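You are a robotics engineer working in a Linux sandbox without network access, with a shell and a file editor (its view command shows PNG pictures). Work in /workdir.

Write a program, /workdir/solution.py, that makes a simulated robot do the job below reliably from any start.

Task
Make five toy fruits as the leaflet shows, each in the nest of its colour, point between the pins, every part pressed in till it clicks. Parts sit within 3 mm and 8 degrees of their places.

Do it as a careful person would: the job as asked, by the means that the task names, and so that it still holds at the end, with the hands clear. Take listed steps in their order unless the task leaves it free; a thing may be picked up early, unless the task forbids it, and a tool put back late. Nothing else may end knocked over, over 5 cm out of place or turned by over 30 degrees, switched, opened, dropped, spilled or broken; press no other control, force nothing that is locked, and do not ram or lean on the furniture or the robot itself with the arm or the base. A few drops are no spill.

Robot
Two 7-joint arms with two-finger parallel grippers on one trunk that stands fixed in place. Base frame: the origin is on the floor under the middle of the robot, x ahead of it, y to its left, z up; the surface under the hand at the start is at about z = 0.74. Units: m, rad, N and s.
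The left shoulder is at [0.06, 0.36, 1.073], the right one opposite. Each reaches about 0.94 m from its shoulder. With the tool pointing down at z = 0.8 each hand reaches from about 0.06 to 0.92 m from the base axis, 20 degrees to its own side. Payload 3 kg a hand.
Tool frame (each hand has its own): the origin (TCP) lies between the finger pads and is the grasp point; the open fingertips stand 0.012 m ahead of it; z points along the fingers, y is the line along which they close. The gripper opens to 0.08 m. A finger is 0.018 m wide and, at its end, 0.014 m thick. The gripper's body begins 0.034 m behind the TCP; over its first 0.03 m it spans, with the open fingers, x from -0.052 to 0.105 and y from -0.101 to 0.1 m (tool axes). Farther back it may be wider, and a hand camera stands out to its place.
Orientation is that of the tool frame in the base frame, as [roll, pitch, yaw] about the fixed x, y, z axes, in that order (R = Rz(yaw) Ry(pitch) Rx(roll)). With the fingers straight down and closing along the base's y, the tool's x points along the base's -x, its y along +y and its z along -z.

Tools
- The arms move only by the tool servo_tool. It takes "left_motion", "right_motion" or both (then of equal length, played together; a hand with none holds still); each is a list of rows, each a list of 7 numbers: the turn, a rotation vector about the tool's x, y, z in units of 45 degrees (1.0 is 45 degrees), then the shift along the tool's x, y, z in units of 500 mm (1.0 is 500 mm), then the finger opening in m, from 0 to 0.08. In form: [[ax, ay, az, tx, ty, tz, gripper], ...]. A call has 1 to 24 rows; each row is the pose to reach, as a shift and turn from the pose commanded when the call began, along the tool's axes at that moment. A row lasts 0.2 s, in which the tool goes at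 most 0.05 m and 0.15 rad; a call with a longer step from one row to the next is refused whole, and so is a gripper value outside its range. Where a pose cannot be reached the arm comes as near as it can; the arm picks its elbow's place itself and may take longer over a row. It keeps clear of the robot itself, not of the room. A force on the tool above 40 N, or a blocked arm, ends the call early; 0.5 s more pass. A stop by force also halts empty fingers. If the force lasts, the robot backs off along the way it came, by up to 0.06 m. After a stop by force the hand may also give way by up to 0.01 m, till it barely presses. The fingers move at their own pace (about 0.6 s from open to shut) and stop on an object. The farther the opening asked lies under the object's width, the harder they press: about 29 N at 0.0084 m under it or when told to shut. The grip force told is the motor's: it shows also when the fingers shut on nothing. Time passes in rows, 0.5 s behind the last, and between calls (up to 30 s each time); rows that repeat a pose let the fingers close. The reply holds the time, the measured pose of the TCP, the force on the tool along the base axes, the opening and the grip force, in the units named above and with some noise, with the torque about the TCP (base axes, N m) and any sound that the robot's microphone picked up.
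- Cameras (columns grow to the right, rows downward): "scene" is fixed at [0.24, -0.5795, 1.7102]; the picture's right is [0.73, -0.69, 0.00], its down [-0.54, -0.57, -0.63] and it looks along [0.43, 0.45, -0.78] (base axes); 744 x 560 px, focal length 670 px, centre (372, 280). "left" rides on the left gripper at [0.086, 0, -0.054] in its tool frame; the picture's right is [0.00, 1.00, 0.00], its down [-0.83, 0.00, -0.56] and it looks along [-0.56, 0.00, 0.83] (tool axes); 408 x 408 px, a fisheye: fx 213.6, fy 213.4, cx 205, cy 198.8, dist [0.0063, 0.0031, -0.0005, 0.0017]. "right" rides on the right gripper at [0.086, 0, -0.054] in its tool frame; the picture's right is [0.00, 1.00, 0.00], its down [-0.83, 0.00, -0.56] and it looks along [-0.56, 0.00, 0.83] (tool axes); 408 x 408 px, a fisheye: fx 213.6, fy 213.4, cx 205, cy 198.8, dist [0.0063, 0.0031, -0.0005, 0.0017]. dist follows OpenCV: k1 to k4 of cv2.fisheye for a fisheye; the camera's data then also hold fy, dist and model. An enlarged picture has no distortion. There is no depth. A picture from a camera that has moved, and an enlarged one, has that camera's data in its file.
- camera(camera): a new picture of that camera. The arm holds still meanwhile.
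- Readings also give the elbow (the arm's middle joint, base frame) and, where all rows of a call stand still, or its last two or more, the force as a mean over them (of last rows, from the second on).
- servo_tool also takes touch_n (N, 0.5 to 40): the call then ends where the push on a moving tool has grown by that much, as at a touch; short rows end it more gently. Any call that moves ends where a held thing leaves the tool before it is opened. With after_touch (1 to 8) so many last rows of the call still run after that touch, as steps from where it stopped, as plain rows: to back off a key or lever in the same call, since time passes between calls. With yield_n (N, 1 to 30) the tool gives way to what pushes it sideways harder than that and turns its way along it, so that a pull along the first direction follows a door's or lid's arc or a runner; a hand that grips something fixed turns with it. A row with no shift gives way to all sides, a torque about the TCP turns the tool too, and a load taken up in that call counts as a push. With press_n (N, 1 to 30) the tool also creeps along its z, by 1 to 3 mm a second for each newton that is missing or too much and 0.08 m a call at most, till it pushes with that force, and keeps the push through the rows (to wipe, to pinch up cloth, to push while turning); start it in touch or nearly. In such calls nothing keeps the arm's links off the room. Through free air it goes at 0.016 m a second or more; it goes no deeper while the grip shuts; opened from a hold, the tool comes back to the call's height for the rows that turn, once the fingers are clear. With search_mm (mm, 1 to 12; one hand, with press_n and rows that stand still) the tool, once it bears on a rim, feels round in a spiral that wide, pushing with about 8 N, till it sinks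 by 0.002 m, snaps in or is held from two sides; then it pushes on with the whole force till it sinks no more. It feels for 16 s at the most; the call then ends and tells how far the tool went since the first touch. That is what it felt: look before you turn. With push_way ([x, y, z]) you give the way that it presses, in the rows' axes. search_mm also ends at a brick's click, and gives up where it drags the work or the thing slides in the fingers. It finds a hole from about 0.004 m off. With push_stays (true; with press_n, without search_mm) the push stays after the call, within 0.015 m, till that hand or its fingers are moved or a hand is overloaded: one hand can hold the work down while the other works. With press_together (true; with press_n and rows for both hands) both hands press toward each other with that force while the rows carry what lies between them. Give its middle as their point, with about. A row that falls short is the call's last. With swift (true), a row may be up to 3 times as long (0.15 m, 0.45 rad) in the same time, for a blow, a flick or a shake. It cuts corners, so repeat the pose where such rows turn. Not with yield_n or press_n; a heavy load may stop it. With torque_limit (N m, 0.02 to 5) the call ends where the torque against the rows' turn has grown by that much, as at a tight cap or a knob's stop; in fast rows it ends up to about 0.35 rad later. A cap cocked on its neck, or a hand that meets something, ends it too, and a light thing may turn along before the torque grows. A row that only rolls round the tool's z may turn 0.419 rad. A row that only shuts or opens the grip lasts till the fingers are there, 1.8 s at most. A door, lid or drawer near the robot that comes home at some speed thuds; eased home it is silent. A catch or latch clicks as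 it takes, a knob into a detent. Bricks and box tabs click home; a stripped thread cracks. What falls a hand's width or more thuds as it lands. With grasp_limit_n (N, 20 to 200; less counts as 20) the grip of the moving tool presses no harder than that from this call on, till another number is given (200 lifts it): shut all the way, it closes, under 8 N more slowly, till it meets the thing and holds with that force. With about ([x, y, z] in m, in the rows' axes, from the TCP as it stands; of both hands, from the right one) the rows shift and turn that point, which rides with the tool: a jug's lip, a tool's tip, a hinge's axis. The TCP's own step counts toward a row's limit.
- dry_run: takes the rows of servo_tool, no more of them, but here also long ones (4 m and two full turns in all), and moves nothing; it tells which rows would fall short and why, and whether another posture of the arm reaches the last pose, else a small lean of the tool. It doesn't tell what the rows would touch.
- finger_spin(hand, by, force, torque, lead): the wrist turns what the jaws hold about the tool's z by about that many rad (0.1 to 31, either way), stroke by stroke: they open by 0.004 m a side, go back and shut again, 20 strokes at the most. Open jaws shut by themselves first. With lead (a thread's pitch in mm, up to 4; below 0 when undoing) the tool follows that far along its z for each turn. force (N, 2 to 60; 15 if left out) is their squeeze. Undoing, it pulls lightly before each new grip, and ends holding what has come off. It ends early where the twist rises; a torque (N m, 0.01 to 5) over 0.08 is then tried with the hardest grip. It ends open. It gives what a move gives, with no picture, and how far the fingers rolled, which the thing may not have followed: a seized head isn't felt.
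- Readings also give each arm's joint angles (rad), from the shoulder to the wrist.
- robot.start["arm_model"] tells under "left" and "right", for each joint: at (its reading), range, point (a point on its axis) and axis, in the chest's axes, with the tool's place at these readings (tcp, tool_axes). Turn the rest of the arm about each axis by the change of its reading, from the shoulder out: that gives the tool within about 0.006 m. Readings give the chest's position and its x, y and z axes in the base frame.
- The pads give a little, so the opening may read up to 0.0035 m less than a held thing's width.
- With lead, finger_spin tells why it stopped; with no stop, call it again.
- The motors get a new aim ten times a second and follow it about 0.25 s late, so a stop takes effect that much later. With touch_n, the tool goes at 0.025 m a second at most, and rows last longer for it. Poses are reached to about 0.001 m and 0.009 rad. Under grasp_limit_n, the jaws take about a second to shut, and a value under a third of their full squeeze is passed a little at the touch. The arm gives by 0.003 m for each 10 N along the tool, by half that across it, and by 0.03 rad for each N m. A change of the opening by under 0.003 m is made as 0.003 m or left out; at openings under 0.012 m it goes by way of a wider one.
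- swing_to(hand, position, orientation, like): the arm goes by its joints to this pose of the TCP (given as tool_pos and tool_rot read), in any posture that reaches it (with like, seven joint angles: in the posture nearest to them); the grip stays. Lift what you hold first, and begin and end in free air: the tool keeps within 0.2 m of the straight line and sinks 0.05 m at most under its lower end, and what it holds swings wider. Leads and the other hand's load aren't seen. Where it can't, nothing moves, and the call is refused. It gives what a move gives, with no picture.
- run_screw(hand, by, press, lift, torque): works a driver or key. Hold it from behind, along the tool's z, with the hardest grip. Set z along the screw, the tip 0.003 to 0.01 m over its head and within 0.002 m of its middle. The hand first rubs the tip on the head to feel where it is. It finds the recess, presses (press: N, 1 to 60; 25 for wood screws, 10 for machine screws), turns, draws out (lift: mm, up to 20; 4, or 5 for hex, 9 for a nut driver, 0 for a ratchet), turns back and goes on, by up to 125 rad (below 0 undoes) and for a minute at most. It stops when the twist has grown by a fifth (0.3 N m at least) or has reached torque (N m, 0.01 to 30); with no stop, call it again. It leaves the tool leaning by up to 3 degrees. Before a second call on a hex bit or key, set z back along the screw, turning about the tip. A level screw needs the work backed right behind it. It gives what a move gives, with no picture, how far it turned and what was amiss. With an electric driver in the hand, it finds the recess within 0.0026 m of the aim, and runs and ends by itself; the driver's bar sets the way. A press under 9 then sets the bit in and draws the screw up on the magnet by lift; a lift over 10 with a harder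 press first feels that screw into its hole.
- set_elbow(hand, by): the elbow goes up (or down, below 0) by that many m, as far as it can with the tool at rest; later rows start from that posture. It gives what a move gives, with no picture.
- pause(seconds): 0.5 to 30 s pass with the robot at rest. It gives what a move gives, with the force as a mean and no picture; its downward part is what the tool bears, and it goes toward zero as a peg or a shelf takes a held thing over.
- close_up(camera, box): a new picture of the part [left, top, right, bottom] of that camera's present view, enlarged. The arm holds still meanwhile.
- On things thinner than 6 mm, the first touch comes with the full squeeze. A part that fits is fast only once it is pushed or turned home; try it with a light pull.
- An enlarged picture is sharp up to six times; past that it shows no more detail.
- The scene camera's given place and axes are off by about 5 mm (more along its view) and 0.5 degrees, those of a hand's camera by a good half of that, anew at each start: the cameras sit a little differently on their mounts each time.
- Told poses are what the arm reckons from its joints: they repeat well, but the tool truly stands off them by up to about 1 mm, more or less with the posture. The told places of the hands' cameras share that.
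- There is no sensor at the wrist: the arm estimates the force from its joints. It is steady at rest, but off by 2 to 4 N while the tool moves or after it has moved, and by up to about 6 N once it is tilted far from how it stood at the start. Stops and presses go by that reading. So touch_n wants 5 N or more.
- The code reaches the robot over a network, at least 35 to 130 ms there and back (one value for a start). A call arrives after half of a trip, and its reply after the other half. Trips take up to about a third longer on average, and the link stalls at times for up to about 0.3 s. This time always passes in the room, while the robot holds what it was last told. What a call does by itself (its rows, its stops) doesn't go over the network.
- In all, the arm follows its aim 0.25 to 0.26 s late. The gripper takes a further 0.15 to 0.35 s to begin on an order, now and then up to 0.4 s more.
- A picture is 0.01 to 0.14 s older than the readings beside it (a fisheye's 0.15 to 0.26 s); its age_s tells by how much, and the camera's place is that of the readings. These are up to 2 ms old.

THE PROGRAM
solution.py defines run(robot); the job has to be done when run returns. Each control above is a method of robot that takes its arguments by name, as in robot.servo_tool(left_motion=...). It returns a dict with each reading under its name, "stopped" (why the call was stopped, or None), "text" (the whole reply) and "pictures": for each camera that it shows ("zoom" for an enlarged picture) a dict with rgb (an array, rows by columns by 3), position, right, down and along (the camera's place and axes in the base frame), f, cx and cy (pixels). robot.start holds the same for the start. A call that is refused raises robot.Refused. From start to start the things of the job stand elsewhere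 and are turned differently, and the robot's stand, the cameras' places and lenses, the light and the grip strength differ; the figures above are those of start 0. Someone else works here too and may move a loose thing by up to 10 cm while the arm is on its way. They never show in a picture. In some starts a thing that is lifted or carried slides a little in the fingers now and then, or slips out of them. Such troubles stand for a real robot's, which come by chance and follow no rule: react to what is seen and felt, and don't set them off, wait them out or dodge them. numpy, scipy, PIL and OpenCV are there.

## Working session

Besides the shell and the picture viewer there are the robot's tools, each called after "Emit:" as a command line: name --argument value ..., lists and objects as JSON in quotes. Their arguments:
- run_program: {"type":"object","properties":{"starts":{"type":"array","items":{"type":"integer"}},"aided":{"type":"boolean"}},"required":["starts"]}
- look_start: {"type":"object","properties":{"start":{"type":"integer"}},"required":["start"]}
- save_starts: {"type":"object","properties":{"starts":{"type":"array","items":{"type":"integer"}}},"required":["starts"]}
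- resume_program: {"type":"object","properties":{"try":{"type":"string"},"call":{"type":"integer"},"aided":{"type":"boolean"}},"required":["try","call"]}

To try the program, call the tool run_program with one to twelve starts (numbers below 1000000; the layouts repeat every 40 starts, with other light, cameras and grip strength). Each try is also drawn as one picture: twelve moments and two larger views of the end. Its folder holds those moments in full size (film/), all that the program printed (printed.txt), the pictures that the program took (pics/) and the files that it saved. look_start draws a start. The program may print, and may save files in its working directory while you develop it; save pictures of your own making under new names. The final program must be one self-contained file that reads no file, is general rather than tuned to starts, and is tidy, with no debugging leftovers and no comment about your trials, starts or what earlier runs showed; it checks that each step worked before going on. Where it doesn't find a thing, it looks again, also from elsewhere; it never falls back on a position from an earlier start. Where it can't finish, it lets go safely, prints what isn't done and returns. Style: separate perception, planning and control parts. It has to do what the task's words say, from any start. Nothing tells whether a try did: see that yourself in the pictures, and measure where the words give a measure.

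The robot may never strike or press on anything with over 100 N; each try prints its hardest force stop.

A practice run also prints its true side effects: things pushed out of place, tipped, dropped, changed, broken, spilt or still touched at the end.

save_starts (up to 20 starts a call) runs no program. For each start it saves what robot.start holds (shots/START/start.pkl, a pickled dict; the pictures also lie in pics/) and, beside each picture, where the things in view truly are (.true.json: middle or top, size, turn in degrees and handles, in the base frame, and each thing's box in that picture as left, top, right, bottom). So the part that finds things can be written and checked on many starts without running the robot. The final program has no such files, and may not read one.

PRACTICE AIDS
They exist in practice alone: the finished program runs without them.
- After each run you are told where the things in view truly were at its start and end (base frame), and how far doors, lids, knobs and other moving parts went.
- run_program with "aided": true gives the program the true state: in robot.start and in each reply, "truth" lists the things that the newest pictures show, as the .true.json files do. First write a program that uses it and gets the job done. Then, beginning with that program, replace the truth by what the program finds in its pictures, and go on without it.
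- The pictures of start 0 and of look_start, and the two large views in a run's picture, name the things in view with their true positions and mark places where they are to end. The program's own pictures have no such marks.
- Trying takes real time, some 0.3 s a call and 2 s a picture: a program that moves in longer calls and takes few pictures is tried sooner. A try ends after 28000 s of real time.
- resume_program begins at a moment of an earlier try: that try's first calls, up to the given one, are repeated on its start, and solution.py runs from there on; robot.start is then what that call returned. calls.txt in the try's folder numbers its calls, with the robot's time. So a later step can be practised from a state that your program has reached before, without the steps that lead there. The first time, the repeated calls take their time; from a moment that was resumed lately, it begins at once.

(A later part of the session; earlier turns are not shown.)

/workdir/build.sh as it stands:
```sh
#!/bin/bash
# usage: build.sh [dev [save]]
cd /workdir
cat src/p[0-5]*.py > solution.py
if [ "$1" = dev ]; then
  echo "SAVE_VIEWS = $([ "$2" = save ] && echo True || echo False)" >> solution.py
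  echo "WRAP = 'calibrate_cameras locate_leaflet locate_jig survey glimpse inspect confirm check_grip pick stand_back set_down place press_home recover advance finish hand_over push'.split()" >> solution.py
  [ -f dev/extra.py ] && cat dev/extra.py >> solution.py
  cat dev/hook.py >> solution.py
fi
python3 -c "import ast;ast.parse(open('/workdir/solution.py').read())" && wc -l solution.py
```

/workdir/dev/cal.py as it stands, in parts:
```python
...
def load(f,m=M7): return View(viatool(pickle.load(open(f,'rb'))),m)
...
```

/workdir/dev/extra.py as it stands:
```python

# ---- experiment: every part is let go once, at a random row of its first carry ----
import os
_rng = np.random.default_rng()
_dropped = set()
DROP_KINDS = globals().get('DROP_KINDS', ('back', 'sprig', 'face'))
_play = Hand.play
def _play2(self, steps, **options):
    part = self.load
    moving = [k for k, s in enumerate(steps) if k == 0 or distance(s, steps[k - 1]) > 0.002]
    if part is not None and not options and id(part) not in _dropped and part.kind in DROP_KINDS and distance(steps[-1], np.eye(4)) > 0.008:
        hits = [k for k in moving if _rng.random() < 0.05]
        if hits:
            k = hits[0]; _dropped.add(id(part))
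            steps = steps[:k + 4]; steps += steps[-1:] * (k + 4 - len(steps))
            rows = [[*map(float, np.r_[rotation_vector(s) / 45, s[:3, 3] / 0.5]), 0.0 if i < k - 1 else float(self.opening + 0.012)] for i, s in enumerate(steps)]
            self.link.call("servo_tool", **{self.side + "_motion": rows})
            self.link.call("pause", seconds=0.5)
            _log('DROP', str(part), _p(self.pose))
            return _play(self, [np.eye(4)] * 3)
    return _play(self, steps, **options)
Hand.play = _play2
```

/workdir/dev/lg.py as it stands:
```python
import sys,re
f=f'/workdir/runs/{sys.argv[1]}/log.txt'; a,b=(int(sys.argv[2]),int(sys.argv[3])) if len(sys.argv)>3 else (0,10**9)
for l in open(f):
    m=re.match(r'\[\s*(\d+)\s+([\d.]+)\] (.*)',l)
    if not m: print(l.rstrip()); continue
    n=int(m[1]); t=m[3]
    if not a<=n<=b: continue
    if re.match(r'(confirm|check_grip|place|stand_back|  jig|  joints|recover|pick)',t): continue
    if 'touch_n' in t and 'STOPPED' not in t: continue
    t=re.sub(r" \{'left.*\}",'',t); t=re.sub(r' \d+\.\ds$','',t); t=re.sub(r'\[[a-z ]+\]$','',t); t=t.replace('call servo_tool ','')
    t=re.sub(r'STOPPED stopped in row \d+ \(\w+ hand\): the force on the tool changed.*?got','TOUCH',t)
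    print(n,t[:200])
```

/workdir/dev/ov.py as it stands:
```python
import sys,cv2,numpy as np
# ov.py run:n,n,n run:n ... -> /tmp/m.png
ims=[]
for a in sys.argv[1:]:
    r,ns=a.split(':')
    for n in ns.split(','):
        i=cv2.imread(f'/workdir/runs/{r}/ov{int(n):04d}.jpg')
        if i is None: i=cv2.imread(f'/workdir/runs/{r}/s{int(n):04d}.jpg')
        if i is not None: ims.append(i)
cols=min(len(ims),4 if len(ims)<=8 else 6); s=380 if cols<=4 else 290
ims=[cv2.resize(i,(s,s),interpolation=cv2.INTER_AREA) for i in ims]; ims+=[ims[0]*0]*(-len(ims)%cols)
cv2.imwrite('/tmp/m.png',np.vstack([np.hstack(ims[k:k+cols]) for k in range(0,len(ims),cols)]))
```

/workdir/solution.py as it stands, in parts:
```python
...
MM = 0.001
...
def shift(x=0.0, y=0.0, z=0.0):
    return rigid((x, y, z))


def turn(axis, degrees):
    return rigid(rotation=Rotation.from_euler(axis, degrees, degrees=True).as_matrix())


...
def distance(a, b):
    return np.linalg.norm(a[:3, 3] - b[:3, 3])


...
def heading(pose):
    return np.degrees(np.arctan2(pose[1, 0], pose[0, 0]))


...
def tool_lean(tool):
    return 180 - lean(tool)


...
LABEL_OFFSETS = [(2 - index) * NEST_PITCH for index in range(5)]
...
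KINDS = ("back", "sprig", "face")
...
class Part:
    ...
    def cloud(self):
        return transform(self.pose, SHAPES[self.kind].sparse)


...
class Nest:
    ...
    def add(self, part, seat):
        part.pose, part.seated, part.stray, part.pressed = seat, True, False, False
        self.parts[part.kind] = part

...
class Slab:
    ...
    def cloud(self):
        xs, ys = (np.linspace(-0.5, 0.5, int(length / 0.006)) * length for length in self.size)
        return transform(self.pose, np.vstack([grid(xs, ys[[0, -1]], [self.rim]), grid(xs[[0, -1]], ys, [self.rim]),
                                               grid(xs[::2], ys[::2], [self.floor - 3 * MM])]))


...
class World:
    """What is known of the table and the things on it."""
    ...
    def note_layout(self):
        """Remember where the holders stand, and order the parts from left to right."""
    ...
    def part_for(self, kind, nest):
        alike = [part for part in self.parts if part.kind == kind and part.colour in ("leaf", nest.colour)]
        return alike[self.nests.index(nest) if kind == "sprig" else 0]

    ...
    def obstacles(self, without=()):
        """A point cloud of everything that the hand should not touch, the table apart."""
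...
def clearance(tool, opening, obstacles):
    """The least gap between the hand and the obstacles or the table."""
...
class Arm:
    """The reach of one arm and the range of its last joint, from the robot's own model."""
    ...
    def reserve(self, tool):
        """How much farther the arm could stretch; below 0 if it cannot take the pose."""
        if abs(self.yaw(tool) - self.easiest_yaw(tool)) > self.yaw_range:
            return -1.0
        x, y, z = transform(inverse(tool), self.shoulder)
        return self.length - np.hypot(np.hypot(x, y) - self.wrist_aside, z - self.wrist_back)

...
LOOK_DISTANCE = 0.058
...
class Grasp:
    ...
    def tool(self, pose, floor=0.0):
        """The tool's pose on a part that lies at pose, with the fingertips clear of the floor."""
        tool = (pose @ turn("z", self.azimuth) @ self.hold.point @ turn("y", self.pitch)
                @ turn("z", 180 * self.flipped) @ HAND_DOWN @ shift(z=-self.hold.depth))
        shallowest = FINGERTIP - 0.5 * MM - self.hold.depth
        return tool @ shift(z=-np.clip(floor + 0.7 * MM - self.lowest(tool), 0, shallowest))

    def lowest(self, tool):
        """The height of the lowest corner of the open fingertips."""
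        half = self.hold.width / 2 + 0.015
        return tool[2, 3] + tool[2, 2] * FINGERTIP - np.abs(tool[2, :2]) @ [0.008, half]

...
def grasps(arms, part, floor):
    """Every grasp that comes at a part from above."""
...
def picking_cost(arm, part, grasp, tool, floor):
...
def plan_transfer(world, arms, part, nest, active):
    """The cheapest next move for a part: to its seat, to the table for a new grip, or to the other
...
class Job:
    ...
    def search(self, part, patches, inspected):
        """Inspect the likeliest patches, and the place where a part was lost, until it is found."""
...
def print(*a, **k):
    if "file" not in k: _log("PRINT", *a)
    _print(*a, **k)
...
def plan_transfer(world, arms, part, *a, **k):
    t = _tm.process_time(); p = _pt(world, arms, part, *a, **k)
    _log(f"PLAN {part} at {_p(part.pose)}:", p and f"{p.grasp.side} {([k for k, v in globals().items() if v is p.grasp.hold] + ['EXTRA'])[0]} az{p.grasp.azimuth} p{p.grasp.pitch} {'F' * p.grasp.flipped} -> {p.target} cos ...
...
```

View /tmp/m.png

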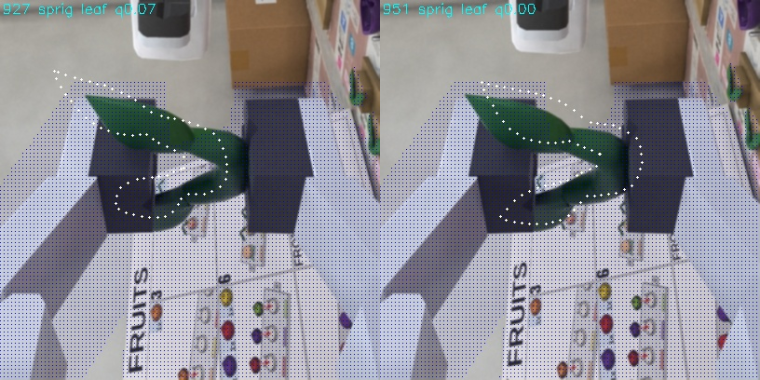

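```bash
cd /workdir && grep -n "DROP\|PRINT\|push \|PLAN sprig" runs/060_start89/log.txt | cut -d: -f2- | cut -c1-130 | awk '{k=substr($0,15)} k!=p && !(k in s) {print} {p=k; s[k]=1}' | head -90; grep -n "leaflet q\|  jig" runs/060_start89/log.txt | head -3
```

```text
[  82   78.5] DROP orange back shell (585.1,167.3,801.1) h-121.8 l179.9
[  83   80.3] PRINT Trouble: the orange back shell slipped out of the fingers
[ 212  233.5] PLAN sprig at (864.6,-53.7,757.0) h3.8 l5.6: right LEAF_HOLD az0 p-20 F -> seat cost 61 0.1s
[ 224  260.5] DROP sprig (714.5,-13.9,829.6) h0.1 l159.2
[ 225  262.3] PRINT Trouble: the sprig slipped out of the fingers
[ 271  312.6] PLAN sprig at (826.6,-60.1,743.2) h-165.0 l170.6: None 0.2s
[ 271  312.6] push sprig
[ 271  312.6] PRINT Trouble: neither hand can take the sprig
[ 286  353.9] PLAN sprig at (826.4,-61.7,742.1) h-165.6 l171.3: None 0.2s
[ 299  388.2] PLAN sprig at (826.1,-61.8,742.6) h-165.5 l171.1: None 0.2s
[ 312  422.7] PLAN sprig at (826.2,-61.7,742.5) h-165.6 l171.4: None 0.2s
[ 325  456.9] PLAN sprig at (826.1,-61.6,742.5) h-165.7 l171.1: None 0.2s
[ 338  491.4] PLAN sprig at (826.0,-61.6,742.4) h-165.8 l171.0: None 0.2s
[ 351  525.4] PLAN sprig at (826.1,-61.6,742.3) h-165.7 l171.1: None 0.2s
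[ 364  559.9] PLAN sprig at (825.6,-61.8,742.8) h-165.7 l170.3: None 0.2s
[ 377  593.5] PLAN sprig at (825.9,-61.5,742.4) h-165.8 l171.1: None 0.2s
[ 390  627.7] PLAN sprig at (826.0,-61.5,742.5) h-165.6 l170.9: None 0.2s
[ 403  661.9] PLAN sprig at (826.1,-61.6,742.5) h-165.7 l170.9: None 0.2s
[ 416  696.3] PLAN sprig at (826.0,-61.4,742.5) h-165.5 l170.8: None 0.2s
[ 429  730.5] PLAN sprig at (825.9,-61.5,742.7) h-165.7 l171.2: None 0.2s
[ 442  764.6] PLAN sprig at (826.1,-61.4,742.7) h-165.5 l171.1: None 0.2s
[ 455  799.0] PLAN sprig at (826.0,-61.4,742.5) h-165.7 l171.1: None 0.2s
[ 544  963.0] DROP red back shell (724.1,-134.7,811.0) h169.7 l179.4
[ 545  965.0] PRINT Trouble: the red back shell slipped out of the fingers
[ 654 1126.5] DROP purple back shell (667.6,195.4,829.9) h35.3 l179.5
[ 655 1128.3] PRINT Trouble: the purple back shell slipped out of the fingers
[ 745 1271.1] DROP green back shell (651.3,173.2,799.9) h165.1 l164.9
[ 746 1272.9] PRINT Trouble: the green back shell slipped out of the fingers
[ 898 1478.7] PLAN sprig at (826.7,-59.8,743.1) h-165.2 l169.9: None 0.1s
[ 913 1515.3] PLAN sprig at (826.1,-61.4,742.7) h-165.6 l171.3: None 0.2s
[ 926 1548.9] PLAN sprig at (826.0,-61.4,742.6) h-165.5 l170.9: None 0.2s
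[ 939 1584.5] PLAN sprig at (825.9,-61.4,742.6) h-165.8 l170.8: None 0.3s
[ 952 1620.2] PLAN sprig at (826.0,-61.5,742.5) h-165.7 l170.9: None 0.3s
[ 965 1655.9] PLAN sprig at (826.1,-61.4,742.5) h-165.6 l171.5: None 0.3s
[ 978 1691.8] PLAN sprig at (825.9,-61.5,742.5) h-165.9 l170.8: None 0.2s
[ 991 1727.4] PLAN sprig at (826.2,-61.5,742.3) h-165.7 l170.9: None 0.2s
[1004 1763.5] PLAN sprig at (826.0,-61.4,742.7) h-165.7 l171.1: None 0.2s
[1017 1799.0] PLAN sprig at (826.1,-61.5,742.4) h-165.8 l170.8: None 0.2s
[1030 1834.5] PLAN sprig at (825.8,-61.4,742.7) h-165.7 l171.1: None 0.3s
[1043 1870.4] PLAN sprig at (825.8,-61.2,742.7) h-165.8 l171.0: None 0.2s
[1059 1912.2] PLAN sprig at (826.2,-61.6,742.3) h-165.7 l171.0: None 0.2s
[1072 1947.9] PLAN sprig at (826.0,-61.7,742.4) h-165.8 l170.8: None 0.2s
[1085 1984.1] PLAN sprig at (826.0,-61.6,742.6) h-165.6 l170.1: None 0.2s
[1098 2020.1] PLAN sprig at (826.1,-61.6,742.2) h-165.8 l171.1: None 0.2s
[1099 2030.0] PLAN sprig at (866.1,-178.0,756.6) h1.4 l5.8: right LEAF_HOLD az0 p-5  -> seat cost 30 0.1s
[1111 2052.0] DROP sprig (766.1,-150.1,829.6) h-179.3 l172.7
[1148 2093.6] PLAN sprig at (826.7,-59.9,743.1) h-165.8 l168.5: None 0.2s
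[1163 2135.1] PLAN sprig at (826.0,-61.5,742.6) h-165.8 l171.0: None 0.2s
[1176 2170.9] PLAN sprig at (826.0,-61.6,742.5) h-165.7 l171.0: None 0.2s
[1189 2206.7] PLAN sprig at (825.9,-61.5,742.6) h-165.9 l170.9: None 0.2s
[1202 2242.5] PLAN sprig at (826.0,-61.5,742.3) h-165.6 l170.8: None 0.3s
[1215 2278.4] PLAN sprig at (826.1,-61.5,742.5) h-165.8 l170.8: None 0.2s
[1228 2314.6] PLAN sprig at (826.0,-61.2,742.2) h-165.8 l171.0: None 0.2s
[1241 2350.2] PLAN sprig at (826.0,-61.4,742.5) h-165.8 l171.1: None 0.3s
[1254 2386.1] PLAN sprig at (826.0,-61.3,742.4) h-165.9 l170.6: None 0.2s
[1267 2421.9] PLAN sprig at (825.9,-61.5,742.5) h-165.7 l171.0: None 0.2s
[1280 2457.5] PLAN sprig at (826.0,-61.2,742.5) h-165.7 l171.2: None 0.2s
[1293 2493.6] PLAN sprig at (825.9,-61.2,742.4) h-165.8 l170.9: None 0.2s
[1306 2529.5] PLAN sprig at (826.1,-61.2,742.6) h-165.5 l170.9: None 0.2s
[1319 2565.7] PLAN sprig at (825.9,-61.1,742.2) h-165.8 l170.6: None 0.2s
[1335 2607.6] PLAN sprig at (826.1,-61.7,742.3) h-165.6 l171.1: None 0.2s
[1336 2617.6] PLAN sprig at (865.7,-240.8,756.0) h7.6 l6.2: right LEAF_HOLD az0 p-5  -> seat cost 45 0.2s
[1372 2671.3] PLAN sprig at (864.7,-301.0,756.6) h-3.4 l5.9: right LEAF_HOLD az0 p0  -> seat cost 27 0.2s
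[1381 2688.1] DROP sprig (854.2,-300.5,794.9) h176.6 l174.0
[1419 2732.1] PLAN sprig at (865.6,-301.1,756.9) h-1.8 l5.7: right LEAF_HOLD az0 p-10  -> seat cost 76 0.3s
[1467 2801.4] PLAN sprig at (826.7,-60.1,743.1) h-165.0 l170.6: None 0.3s
[1482 2840.6] PLAN sprig at (826.2,-61.6,742.3) h-165.9 l170.9: None 0.2s
[1495 2876.2] PLAN sprig at (826.2,-61.8,742.3) h-165.7 l171.3: None 0.2s
[1508 2912.0] PLAN sprig at (826.0,-61.5,742.4) h-165.5 l171.1: None 0.3s
[1521 2948.3] PLAN sprig at (826.1,-61.6,742.6) h-165.6 l171.3: None 0.2s
[1534 2984.7] PLAN sprig at (826.2,-61.5,742.3) h-165.6 l171.4: None 0.2s
[1547 3019.1] PLAN sprig at (825.9,-61.6,742.6) h-165.6 l170.7: None 0.1s
[1560 3051.5] PLAN sprig at (825.9,-61.5,742.6) h-165.8 l171.0: None 0.2s
[1573 3085.6] PLAN sprig at (826.0,-61.6,742.3) h-165.6 l171.1: None 0.2s
[1586 3119.6] PLAN sprig at (826.1,-61.4,742.5) h-165.6 l171.1: None 0.2s
[1599 3153.6] PLAN sprig at (826.1,-61.3,742.7) h-165.7 l171.1: None 0.1s
[1612 3187.0] PLAN sprig at (825.9,-61.4,742.7) h-165.9 l170.8: None 0.2s
[1625 3221.6] PLAN sprig at (826.0,-61.3,742.3) h-165.8 l171.0: None 0.2s
[1638 3256.0] PLAN sprig at (825.9,-61.4,742.6) h-165.8 l171.1: None 0.2s
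[1709 3357.3] PLAN sprig at (826.6,-60.1,743.1) h-164.6 l170.9: None 0.2s
[1724 3396.3] PLAN sprig at (825.9,-61.4,742.5) h-165.7 l170.8: None 0.2s
[1737 3429.3] PLAN sprig at (825.9,-61.4,742.4) h-165.7 l171.0: None 0.2s
[1750 3464.0] PLAN sprig at (826.0,-61.4,742.6) h-165.7 l171.0: None 0.2s
[1763 3498.2] PLAN sprig at (826.0,-61.4,742.5) h-165.7 l171.4: None 0.2s
[1776 3532.3] PLAN sprig at (826.0,-61.4,742.5) h-165.6 l171.5: None 0.2s
[1789 3566.1] PLAN sprig at (826.0,-61.3,742.6) h-165.9 l170.7: None 0.2s
[1805 3606.7] PLAN sprig at (826.0,-61.6,742.3) h-165.8 l170.8: None 0.2s
[1818 3641.1] PLAN sprig at (826.2,-61.8,742.2) h-165.8 l171.2: None 0.2s
[1831 3676.2] PLAN sprig at (826.0,-61.4,742.1) h-165.5 l170.5: None 0.2s
[1844 3709.8] PLAN sprig at (826.0,-61.5,742.7) h-165.5 l170.9: None 0.2s
5:[  15   19.3]   leaflet q0.58 (928.7,-104.9,740.0) h2.0 l0.0 3.9s
7:[  24   29.5]   jig q0.97 (679.6,-134.6,751.1) h-0.3 l0.0
89:[ 142  148.1]   jig q1.00 (680.5,-134.3,752.1) h0.3 l0.0
```

```bash
cd /workdir && cat > dev/scene.py <<'EOF'
"""worlds from the truth of saved starts, for offline planning tests"""
import sys,pickle,time,json,glob; sys.path.insert(0,'/workdir')
import solution
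from solution import *
np.set_printoptions(precision=3,suppress=True,linewidth=180)
def hold_name(h):
    for k,v in vars(solution).items():
        if v is h: return k
        if isinstance(v,list) and any(x is h for x in v): return k
def show(p):
    return p and f"{p.grasp.side} {hold_name(p.grasp.hold)} az{p.grasp.azimuth} p{p.grasp.pitch} {'F' * p.grasp.flipped} -> {p.target} cost {p.cost:.0f}"
def from_log(run, layout):
    """world as first surveyed, from the first lines of a run's log and the start truth in text form"""
    import re
    L=open(f'/workdir/runs/{run}/log.txt').read().splitlines()
    start=pickle.load(open(f'/workdir/shots/{layout}/start.pkl','rb'))
    arms={s:Arm(start,s) for s in ('left','right')}
    def pose(l):
        m=re.search(r'\(([-\d.]+),([-\d.]+),([-\d.]+)\) h([-\d.]+) l([-\d.]+)',l); x,y,z,h,le=map(float,m.groups())
        return shift(x*MM,y*MM,z*MM)@turn('z',h)
    w=World(); seen={}
    for l in L:
        if '] advance' in l: break
        if 'leaflet q' in l: w.leaflet=pose(l)
        if '  jig q' in l: w.jig=pose(l)
        m=re.search(r'find\d (\w+) (\w+) q([\d.]+)',l)
        if m and float(m[3])>0.7:
            p=pose(l); key=(m[1],m[2])
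            if m[1]=='sprig':
                key=next((k for k in seen if k[0]=='sprig' and distance(seen[k][1],p)<0.025),('sprig',len(seen)))
            if key not in seen or seen[key][0]<float(m[3]): seen[key]=(float(m[3]),p)
    sprigs=iter([p for p in w.parts if p.kind=='sprig'])
    for (kind,c),(q,p) in seen.items():
        part=next(sprigs) if kind=='sprig' else next(x for x in w.parts if (x.kind,x.colour)==(kind,c))
        part.pose=p@turn('y',6*(kind=='sprig')); part.missing=False
    w.nests=[Nest(c,o,{}) for c,o in zip(['orange','yellow','red','purple','green'],LABEL_OFFSETS)]
    w.note_layout()
    return w,arms
def seat(w,i,n):
    for kind in KINDS[:n]:
        p=w.part_for(kind,w.nests[i]); p.missing=False; w.nests[i].add(p,w.seat(kind,w.nests[i]))
EOF
./build.sh; cat > /tmp/t.py <<'EOF'
import sys; sys.path.insert(0,'/workdir/dev')
from scene import *
w,arms=from_log('060_start89',9); seat(w,0,1)
for h in w.holders: print(h.pose[:3,3],heading(h.pose),h.size)
part=w.part_for('sprig',w.nests[0]); part.pose=shift(0.8261,-0.0616,0.7425)@turn('z',-165.7)@turn('x',180)@turn('y',6)
print(part.cloud().min(0),part.cloud().max(0))
floor = min(w.floor(part.pose[:3, 3]), part.cloud()[:, 2].min())
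obs=w.obstacles([part])
for g in grasps(arms,part,floor):
    t=g.tool(part.pose,floor)
    r=arms[g.side].reserve(t)
    if r>-0.002: print(g.side,hold_name(g.hold),g.azimuth,g.pitch,g.flipped,f'res {r*1e3:.0f} sunk {(floor-g.lowest(t))*1e3:.1f} lean {tool_lean(t):.0f} cost {picking_cost(arms[g.side],part,g,t,floor):.0f} clear {clearance(t,g.hold.width+0.004,obs)*1e3:.1f} {clearance(t@shift(z=-LOOK_DISTANCE),0.06,obs)*1e3:.1f}')
print(show(plan_transfer(w,arms,part,w.nests[0],'right')))
w,arms=from_log('060_start86',6)
for h in w.holders: print(h.pose[:3,3],heading(h.pose),h.size)
EOF
python3 /tmp/t.py
```

```text
1811 solution.py
[0.653 0.175 0.74 ] 32.753398895263665 (0.21, 0.15)
[ 0.865 -0.178  0.74 ] 89.79183197021484 (0.3, 0.044)
[ 0.703 -0.42   0.74 ] 2.9216620922088627 (0.2, 0.13)
[ 0.813 -0.079  0.739] [ 0.845 -0.039  0.747]
left ROOT_HOLD 0 125 False res 2 sunk 3.5 lean 49 cost inf clear -42.2 -15.4
left ROOT_HOLD 0 125 True res 2 sunk 3.5 lean 49 cost inf clear -15.5 14.6
right ROOT_HOLD 0 125 False res 69 sunk 3.5 lean 49 cost inf clear -42.2 -15.4
right ROOT_HOLD 0 125 True res 69 sunk 3.5 lean 49 cost inf clear -15.5 14.6
left ROOT_HOLD 0 130 False res -1 sunk 3.1 lean 44 cost inf clear -32.9 -3.7
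left ROOT_HOLD 0 130 True res -1 sunk 3.1 lean 44 cost inf clear -11.7 24.4
right ROOT_HOLD 0 130 False res 69 sunk 3.1 lean 44 cost inf clear -32.9 -3.7
right ROOT_HOLD 0 130 True res 69 sunk 3.1 lean 44 cost inf clear -11.7 24.4
right ROOT_HOLD 0 135 False res 66 sunk 2.6 lean 39 cost inf clear -23.3 9.0
right ROOT_HOLD 0 135 True res 66 sunk 2.6 lean 39 cost inf clear -5.6 32.2
right ROOT_HOLD 0 140 False res 62 sunk 2.0 lean 34 cost 226 clear -16.6 21.7
right ROOT_HOLD 0 140 True res 62 sunk 2.0 lean 34 cost 226 clear -3.4 37.3
right ROOT_HOLD 0 145 False res 55 sunk 1.5 lean 29 cost 195 clear -14.2 29.4
right ROOT_HOLD 0 145 True res 55 sunk 1.5 lean 29 cost 195 clear 0.5 41.4
right ROOT_HOLD 0 150 False res 46 sunk 0.9 lean 24 cost 162 clear -10.9 38.8
right ROOT_HOLD 0 150 True res 46 sunk 0.9 lean 24 cost 162 clear 1.1 45.6
right ROOT_HOLD 0 155 False res 34 sunk 0.2 lean 19 cost 135 clear -4.6 49.3
right ROOT_HOLD 0 155 True res 34 sunk 0.2 lean 19 cost 135 clear 1.8 49.9
right ROOT_HOLD 0 160 False res 22 sunk -0.4 lean 14 cost 116 clear 1.9 48.4
right ROOT_HOLD 0 160 True res 22 sunk -0.4 lean 14 cost 116 clear 1.9 48.4
right ROOT_HOLD 0 165 False res 7 sunk -0.6 lean 9 cost 130 clear 1.9 45.7
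right ROOT_HOLD 0 165 True res 7 sunk -0.6 lean 9 cost 130 clear 1.9 45.7
left SINGLE_LEAF_HOLDS 36.5 125 False res 4 sunk 5.8 lean 50 cost inf clear -46.7 -16.5
left SINGLE_LEAF_HOLDS 36.5 125 True res 4 sunk 5.8 lean 50 cost inf clear -11.7 2.0
right SINGLE_LEAF_HOLDS 36.5 125 False res 43 sunk 5.8 lean 50 cost inf clear -46.7 -16.5
right SINGLE_LEAF_HOLDS 36.5 125 True res 43 sunk 5.8 lean 50 cost inf clear -11.7 2.0
left SINGLE_LEAF_HOLDS 36.5 130 False res 4 sunk 5.4 lean 45 cost inf clear -37.5 -5.4
left SINGLE_LEAF_HOLDS 36.5 130 True res 4 sunk 5.4 lean 45 cost inf clear -6.2 11.1
right SINGLE_LEAF_HOLDS 36.5 130 False res 40 sunk 5.4 lean 45 cost inf clear -37.5 -5.4
right SINGLE_LEAF_HOLDS 36.5 130 True res 40 sunk 5.4 lean 45 cost inf clear -6.2 11.1
left SINGLE_LEAF_HOLDS 36.5 135 False res 2 sunk 4.9 lean 40 cost inf clear -27.9 -1.8
left SINGLE_LEAF_HOLDS 36.5 135 True res 2 sunk 4.9 lean 40 cost inf clear -4.5 21.1
right SINGLE_LEAF_HOLDS 36.5 135 False res 36 sunk 4.9 lean 40 cost inf clear -27.9 -1.8
right SINGLE_LEAF_HOLDS 36.5 135 True res 36 sunk 4.9 lean 40 cost inf clear -4.5 21.1
right SINGLE_LEAF_HOLDS 36.5 140 False res 30 sunk 4.3 lean 35 cost inf clear -18.2 -0.2
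right SINGLE_LEAF_HOLDS 36.5 140 True res 30 sunk 4.3 lean 35 cost inf clear -4.7 31.0
right SINGLE_LEAF_HOLDS 36.5 145 False res 24 sunk 3.8 lean 30 cost inf clear -17.8 9.6
right SINGLE_LEAF_HOLDS 36.5 145 True res 24 sunk 3.8 lean 30 cost inf clear -4.8 40.3
right SINGLE_LEAF_HOLDS 36.5 150 False res 16 sunk 3.2 lean 25 cost inf clear -17.8 22.1
right SINGLE_LEAF_HOLDS 36.5 150 True res 16 sunk 3.2 lean 25 cost inf clear -4.9 42.8
right SINGLE_LEAF_HOLDS 36.5 155 False res 8 sunk 2.6 lean 20 cost inf clear -13.3 34.1
right SINGLE_LEAF_HOLDS 36.5 155 True res 8 sunk 2.6 lean 20 cost inf clear -4.9 42.5
right SINGLE_LEAF_HOLDS -36.5 125 False res 54 sunk 5.8 lean 50 cost inf clear -46.7 -15.6
right SINGLE_LEAF_HOLDS -36.5 130 False res 51 sunk 5.4 lean 45 cost inf clear -37.5 -13.4
right SINGLE_LEAF_HOLDS -36.5 135 False res 47 sunk 4.9 lean 40 cost inf clear -27.9 -3.9
right SINGLE_LEAF_HOLDS -36.5 140 False res 41 sunk 4.3 lean 35 cost inf clear -18.2 5.7
right SINGLE_LEAF_HOLDS -36.5 145 False res 34 sunk 3.8 lean 30 cost inf clear -14.5 17.3
right SINGLE_LEAF_HOLDS -36.5 150 False res 25 sunk 3.2 lean 25 cost inf clear -10.6 26.8
right SINGLE_LEAF_HOLDS -36.5 155 False res 15 sunk 2.6 lean 20 cost inf clear -7.1 31.1
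right SINGLE_LEAF_HOLDS -36.5 160 False res 3 sunk 1.9 lean 16 cost 98 clear -3.8 33.2
right ROOT_HOLD az0 p160 F -> other hand cost 244
[0.621 0.184 0.74 ] 28.848438262939453 (0.21, 0.15)
[ 0.735 -0.158  0.74 ] 91.59371089935303 (0.3, 0.044)
[ 0.687 -0.417  0.74 ] 165.60952758789065 (0.2, 0.13)
```

```bash
cd /workdir && python3 dev/lg.py 060_start89 224 272 | grep -v "face\|back" | cut -c1-150;  python3 dev/ov.py 060_start89:267,269,271
```

```text
224    call pause {'seconds': 0.5}  [] [-0.5, 2.9, -0.5] [0.7145, -0.0139, 0.8296] 0.0508
224 DROP sprig (714.5,-13.9,829.6) h0.1 l159.2
225 PRINT Trouble: the sprig slipped out of the fingers
226    call pause {'seconds': 1.5}  [] [-0.5, 2.9, -0.5] [0.7145, -0.0139, 0.8296] 0.0
226 advance sprig orange
227 survey 
227 glimpse   
245   find1 sprig leaf q0.85 (864.4,-302.3,757.4) h-3.7 l5.6 
246   find1 sprig leaf q0.81 (865.2,-241.6,757.0) h7.5 l5.9 
247   find1 sprig leaf q0.88 (865.9,-178.8,756.6) h1.2 l5.7 
249 glimpse   
261   find1 sprig leaf q0.65 (814.7,-51.9,753.1) h-165.2 l9.1 
262 inspect sprig 
271   find3 sprig leaf q0.85 (826.6,-60.1,743.2) h-165.0 l170.6 
271 PLAN sprig at (826.6,-60.1,743.2) h-165.0 l170.6: None
271 push sprig
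271 PRINT Trouble: neither hand can take the sprig
272    call pause {'seconds': 1.5}  [] [-3.5, 1.4, -2.1] [0.4197, -0.4496, 1.0007] 0.0799
272 advance sprig orange[ WARN:0@0.008] global loadsave.cpp:275 findDecoder imread_('/workdir/runs/060_start89/ov0267.jpg'): can't open/read file: check file path/integrity
[ WARN:0@0.008] global loadsave.cpp:275 findDecoder imread_('/workdir/runs/060_start89/s0267.jpg'): can't open/read file: check file path/integrity
[ WARN:0@0.008] global loadsave.cpp:275 findDecoder imread_('/workdir/runs/060_start89/ov0269.jpg'): can't open/read file: check file path/integrity
[ WARN:0@0.008] global loadsave.cpp:275 findDecoder imread_('/workdir/runs/060_start89/s0269.jpg'): can't open/read file: check file path/integrity
```

View /tmp/m.png

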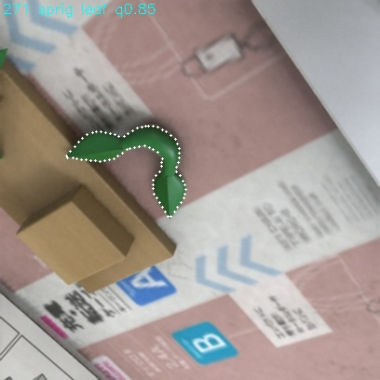

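```bash
cd /workdir && python3 dev/lg.py 060_start89 455 900 | grep "sprig\|survey" | cut -c1-150 | tail -50
```

```text
455   find3 sprig leaf q0.84 (826.0,-61.4,742.5) h-165.7 l171.1 
455 PLAN sprig at (826.0,-61.4,742.5) h-165.7 l171.1: None
455 push sprig
455 PRINT Trouble: neither hand can take the sprig
546 survey 
561   find1 sprig leaf q0.86 (864.5,-301.8,757.4) h-3.7 l5.7 
562   find1 sprig leaf q0.83 (865.1,-241.0,757.3) h7.6 l5.8 
563   find1 sprig leaf q0.92 (865.7,-178.2,756.9) h1.5 l5.6 
577   find1 sprig leaf q0.66 (815.2,-51.9,753.9) h-165.0 l9.0 
599   find1 sprig leaf q0.81 (856.3,-107.3,755.6) h-53.4 l52.7 
600   find1 sprig leaf q0.65 (824.7,-62.5,742.6) h-166.5 l9.1 
656 survey 
672   find1 sprig leaf q0.85 (864.7,-301.9,757.3) h-3.8 l5.7 
673   find1 sprig leaf q0.84 (866.2,-240.9,756.5) h7.5 l5.9 
674   find1 sprig leaf q0.88 (866.0,-178.2,756.8) h1.3 l5.8 
687   find1 sprig leaf q0.68 (815.2,-51.4,753.8) h-164.6 l9.2 
748 survey 
763   find1 sprig leaf q0.84 (864.2,-302.0,756.6) h-3.7 l5.6 
764   find1 sprig leaf q0.81 (864.4,-241.2,757.0) h7.6 l5.8 
765   find1 sprig leaf q0.89 (865.6,-178.3,756.2) h1.3 l5.7 
776   find1 sprig leaf q0.66 (816.4,-52.3,752.7) h-165.0 l8.8 
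861 advance sprig yellow
863 survey 
876   find1 sprig leaf q0.84 (864.2,-302.3,757.2) h-3.7 l5.7 
877   find1 sprig leaf q0.83 (864.9,-241.6,756.9) h7.6 l5.8 
878   find1 sprig leaf q0.89 (865.5,-178.6,756.6) h1.3 l5.7 
889   find1 sprig leaf q0.66 (816.8,-53.0,751.5) h-165.2 l8.9 
889 inspect sprig 
898   find3 sprig leaf q0.71 (826.7,-59.8,743.1) h-165.2 l169.9 
898 PLAN sprig at (826.7,-59.8,743.1) h-165.2 l169.9: None
898 push sprig
898 PRINT Trouble: neither hand can take the sprig
899 advance sprig yellow
```

```bash
cd /workdir && python3 - <<'EOF'
import glob,re
for f in sorted(glob.glob('runs/*/log.txt')):
    L=open(f).read().splitlines()
    last=''
    out=[]
    for i,l in enumerate(L):
        if '] advance' in l: last=l
        if '] hand_over' in l and 'sprig' in last:
            seg=L[i:i+25]
            j=next((k for k,s in enumerate(seg) if '] set_down' in s),None)
            if j is None: continue
            op=next((s.split()[-1] for s in seg[j:] if 'touch_n' in s),None)
            q=next((re.search(r'q[\d.]+',s)[0] for s in seg[j:] if 'find1' in s),None)
            out.append((op,q))
    if out: print(f.split('/')[1],out[:5])
EOF
cat dev/x_fliptest.py | tail -30; python3 dev/ov.py 060_start80:898,918,943
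```

```text
046_start11 [('0.0388', 'q0.89'), ('0.0269', 'q0.85'), ('0.0178', 'q0.00'), ('0.0385', 'q0.84'), ('0.0024', 'q0.76')]
048_start47 [('0.017', 'q0.00'), ('0.0381', 'q0.95')]
056_start51 [('0.0178', 'q0.85'), ('0.0187', 'q0.87')]
057_start51 [('0.0182', 'q0.88')]
060_start80 [('0.0166', 'q0.00'), ('0.0166', 'q0.00'), ('0.0165', 'q0.00'), ('0.0163', 'q0.00'), ('0.0163', 'q0.00')]
        return t @ shift(z=-0.0115)
    hand.set_jaws(0.06); job.travel(hand, look_pose(tool_for(), part.pose[:3, 3]))
    if not job.confirm(hand, part):
        true_place(job, part); job.travel(hand, look_pose(tool_for(), part.pose[:3, 3])); job.confirm(hand, part)
    tool = tool_for(); hand.set_jaws(width + 0.008)
    hand.move(shift(z=0.028) @ tool, exact=True)
    hand.feel_toward(shift(z=-0.002) @ tool); z = hand.pose[2, 3]
    if lift: hand.play([inverse(hand.pose) @ shift(z=lift * MM) @ hand.pose] * 2)
    grip = inverse(hand.pose) @ part.pose
    hand.jaws = 0.0; st = hand.play([np.eye(4)] * 3); o = hand.opening; f = job.link.readings[hand.side + '_wrist_force']
    hand.jaws = 0.0; hand.play([shift(z=-0.02), shift(z=-0.04), shift(z=-0.04)])
    ok = hand.opening > 0.004; msg = ''
    if ok:
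        hand.load, hand.grip = part, grip
        try: job.check_grip(hand); msg = _d(inverse(grip) @ hand.grip)
        except Trouble: msg = 'SHIFTED'; ok = False
        goal = rigid([0.53, -0.03, 0.742]) @ turn('y', -6) @ turn('x', 180 * (lean(part.pose) > 90))
        job.set_down(hand, goal)
    print(name, f'z{z*1e3:.1f} stop={bool(st)} o{o*1e3:.1f} f{f[2]}', 'OK' if ok else 'FAIL', msg)
    if not ok: true_place(job, part)
def run(robot):
    job, w = init(robot)
    nest = w.nests[0]
    for kind, hold, az in (('back', DEEP_HOLD, 42), ('sprig', LEAF_HOLD, 0), ('face', DEEP_HOLD, 42)):
        part = job.next_part(kind, nest)
        _log('TEST flip', kind)
        attempt(job, flip_upright, job, part, hold, az)
        _log('TEST assemble', kind)
        job.assemble(kind, nest)
    job.finish()
```

View /tmp/m.png

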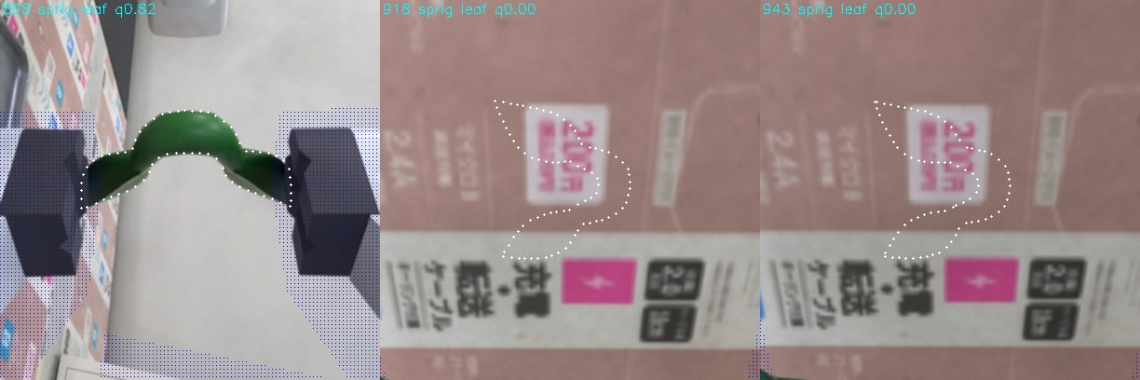

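```bash
cd /workdir && grep -n "sticks to" runs/060_start80/log.txt | cut -c1-60; n=$(grep "sticks to" runs/060_start80/log.txt | head -1 | sed 's/\[ *\([0-9]*\).*/\1/'); python3 dev/lg.py 060_start80 $((n-40)) $((n+32)) | grep -v "swing" | cut -c1-250
```

```text
3248:[3796 7440.5] PRINT Trouble: the sprig sticks to the le
3756   find1 sprig leaf q0.53 (579.8,-0.3,890.4) h-0.5 l90.1 
3756   find1 sprig leaf q0.63 (579.9,-1.2,887.9) h165.0 l85.8 
3756   slide d[ 2.1  0.3 -0.9] r[-1.7 -4.1 18.9] 0.0056
3762 PRINT Trouble: the fingers missed the sprig
3763    call pause {'seconds': 1.5}  [] [-2.6, -1.7, -0.1] [0.5829, -0.0046, 0.8971] 0.0465
3768 set_down left
3778   find1 sprig leaf q0.00 (579.9,-183.9,751.9) h111.7 l17.6 
3778 advance sprig green
3779 hand_over left
3787   find1 sprig leaf q0.62 (580.3,0.6,889.1) h-0.6 l90.1 
3787   find1 sprig leaf q0.84 (580.0,-0.8,889.7) h164.0 l81.0 
3787   slide d[ 0.3  0.7 -1. ] r[-5.8 -8.4 27.7] 0.0056
3795    {'touch_n': 15} TOUCH [] [-6.1, -1.7, 0.8] [0.5826, 0.007, 0.8884] 0.0226
3796 PRINT Trouble: the sprig sticks to the left hand
3797    call pause {'seconds': 1.5}  [] [-1.0, 1.0, -0.1] [0.5859, -0.0049, 0.8978] 0.0796
3799    {} STOPPED stopped in row 2 (left hand): the force on the tool passed its limit at 50 N (the readings are from after the stop); the commanded pose is now the measured one [] [-5.2, -0.9, 2.1] [0.57
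3799 PRINT While recovering: the left arm stopped in row 2 (left hand): the force on the tool passed its limit at 50 N (the readings are from after the stop); the commanded pose is now the measured one
3800    call pause {'seconds': 1.5}  [] [-1.8, -1.0, 0.1] [0.5858, -0.0048, 0.8978] 0.0796
3802    {} STOPPED stopped in row 2 (left hand): the force on the tool passed its limit at 49 N (the readings are from after the stop); the commanded pose is now the measured one [] [-5.9, 0.4, 0.6] [0.565
3802 PRINT While recovering: the left arm stopped in row 2 (left hand): the force on the tool passed its limit at 49 N (the readings are from after the stop); the commanded pose is now the measured one
3803    call pause {'seconds': 1.5}  [] [-1.8, -0.6, 0.0] [0.5859, -0.0048, 0.8978] 0.0796
3805    {} STOPPED stopped in row 2 (left hand): the force on the tool passed its limit at 60 N (the readings are from after the stop); the commanded pose is now the measured one [] [-4.7, 0.0, 3.3] [0.555
3805 PRINT While recovering: the left arm stopped in row 2 (left hand): the force on the tool passed its limit at 60 N (the readings are from after the stop); the commanded pose is now the measured one
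3805 advance sprig green
3811 hand_over right
3816   find1 sprig leaf q0.00 (580.3,0.6,890.3) h0.5 l90.0 
3816   find1 sprig leaf q0.00 (580.3,0.6,890.3) h0.5 l90.0 
3816 PRINT Trouble: the sprig has shifted in the fingers
3817    call pause {'seconds': 1.5}  [] [0.1, 0.8, 1.2] [0.5794, -0.002, 0.9001] 0.0021
3822 set_down right
3826    {} STOPPED stopped in row 11 (right hand): the force on the tool passed its limit at 46 N (the readings are from after the stop); the commanded pose is now the measured one [] [0.3, 0.3, -1.7] [0.5
3826 PRINT While recovering: the right arm stopped in row 11 (right hand): the force on the tool passed its limit at 46 N (the readings are from after the stop); the commanded pose is now the measured one
3827    call pause {'seconds': 1.5}  [] [0.1, 0.2, -1.9] [0.5697, -0.1834, 0.7803] 0.0022
3827 set_down right
```

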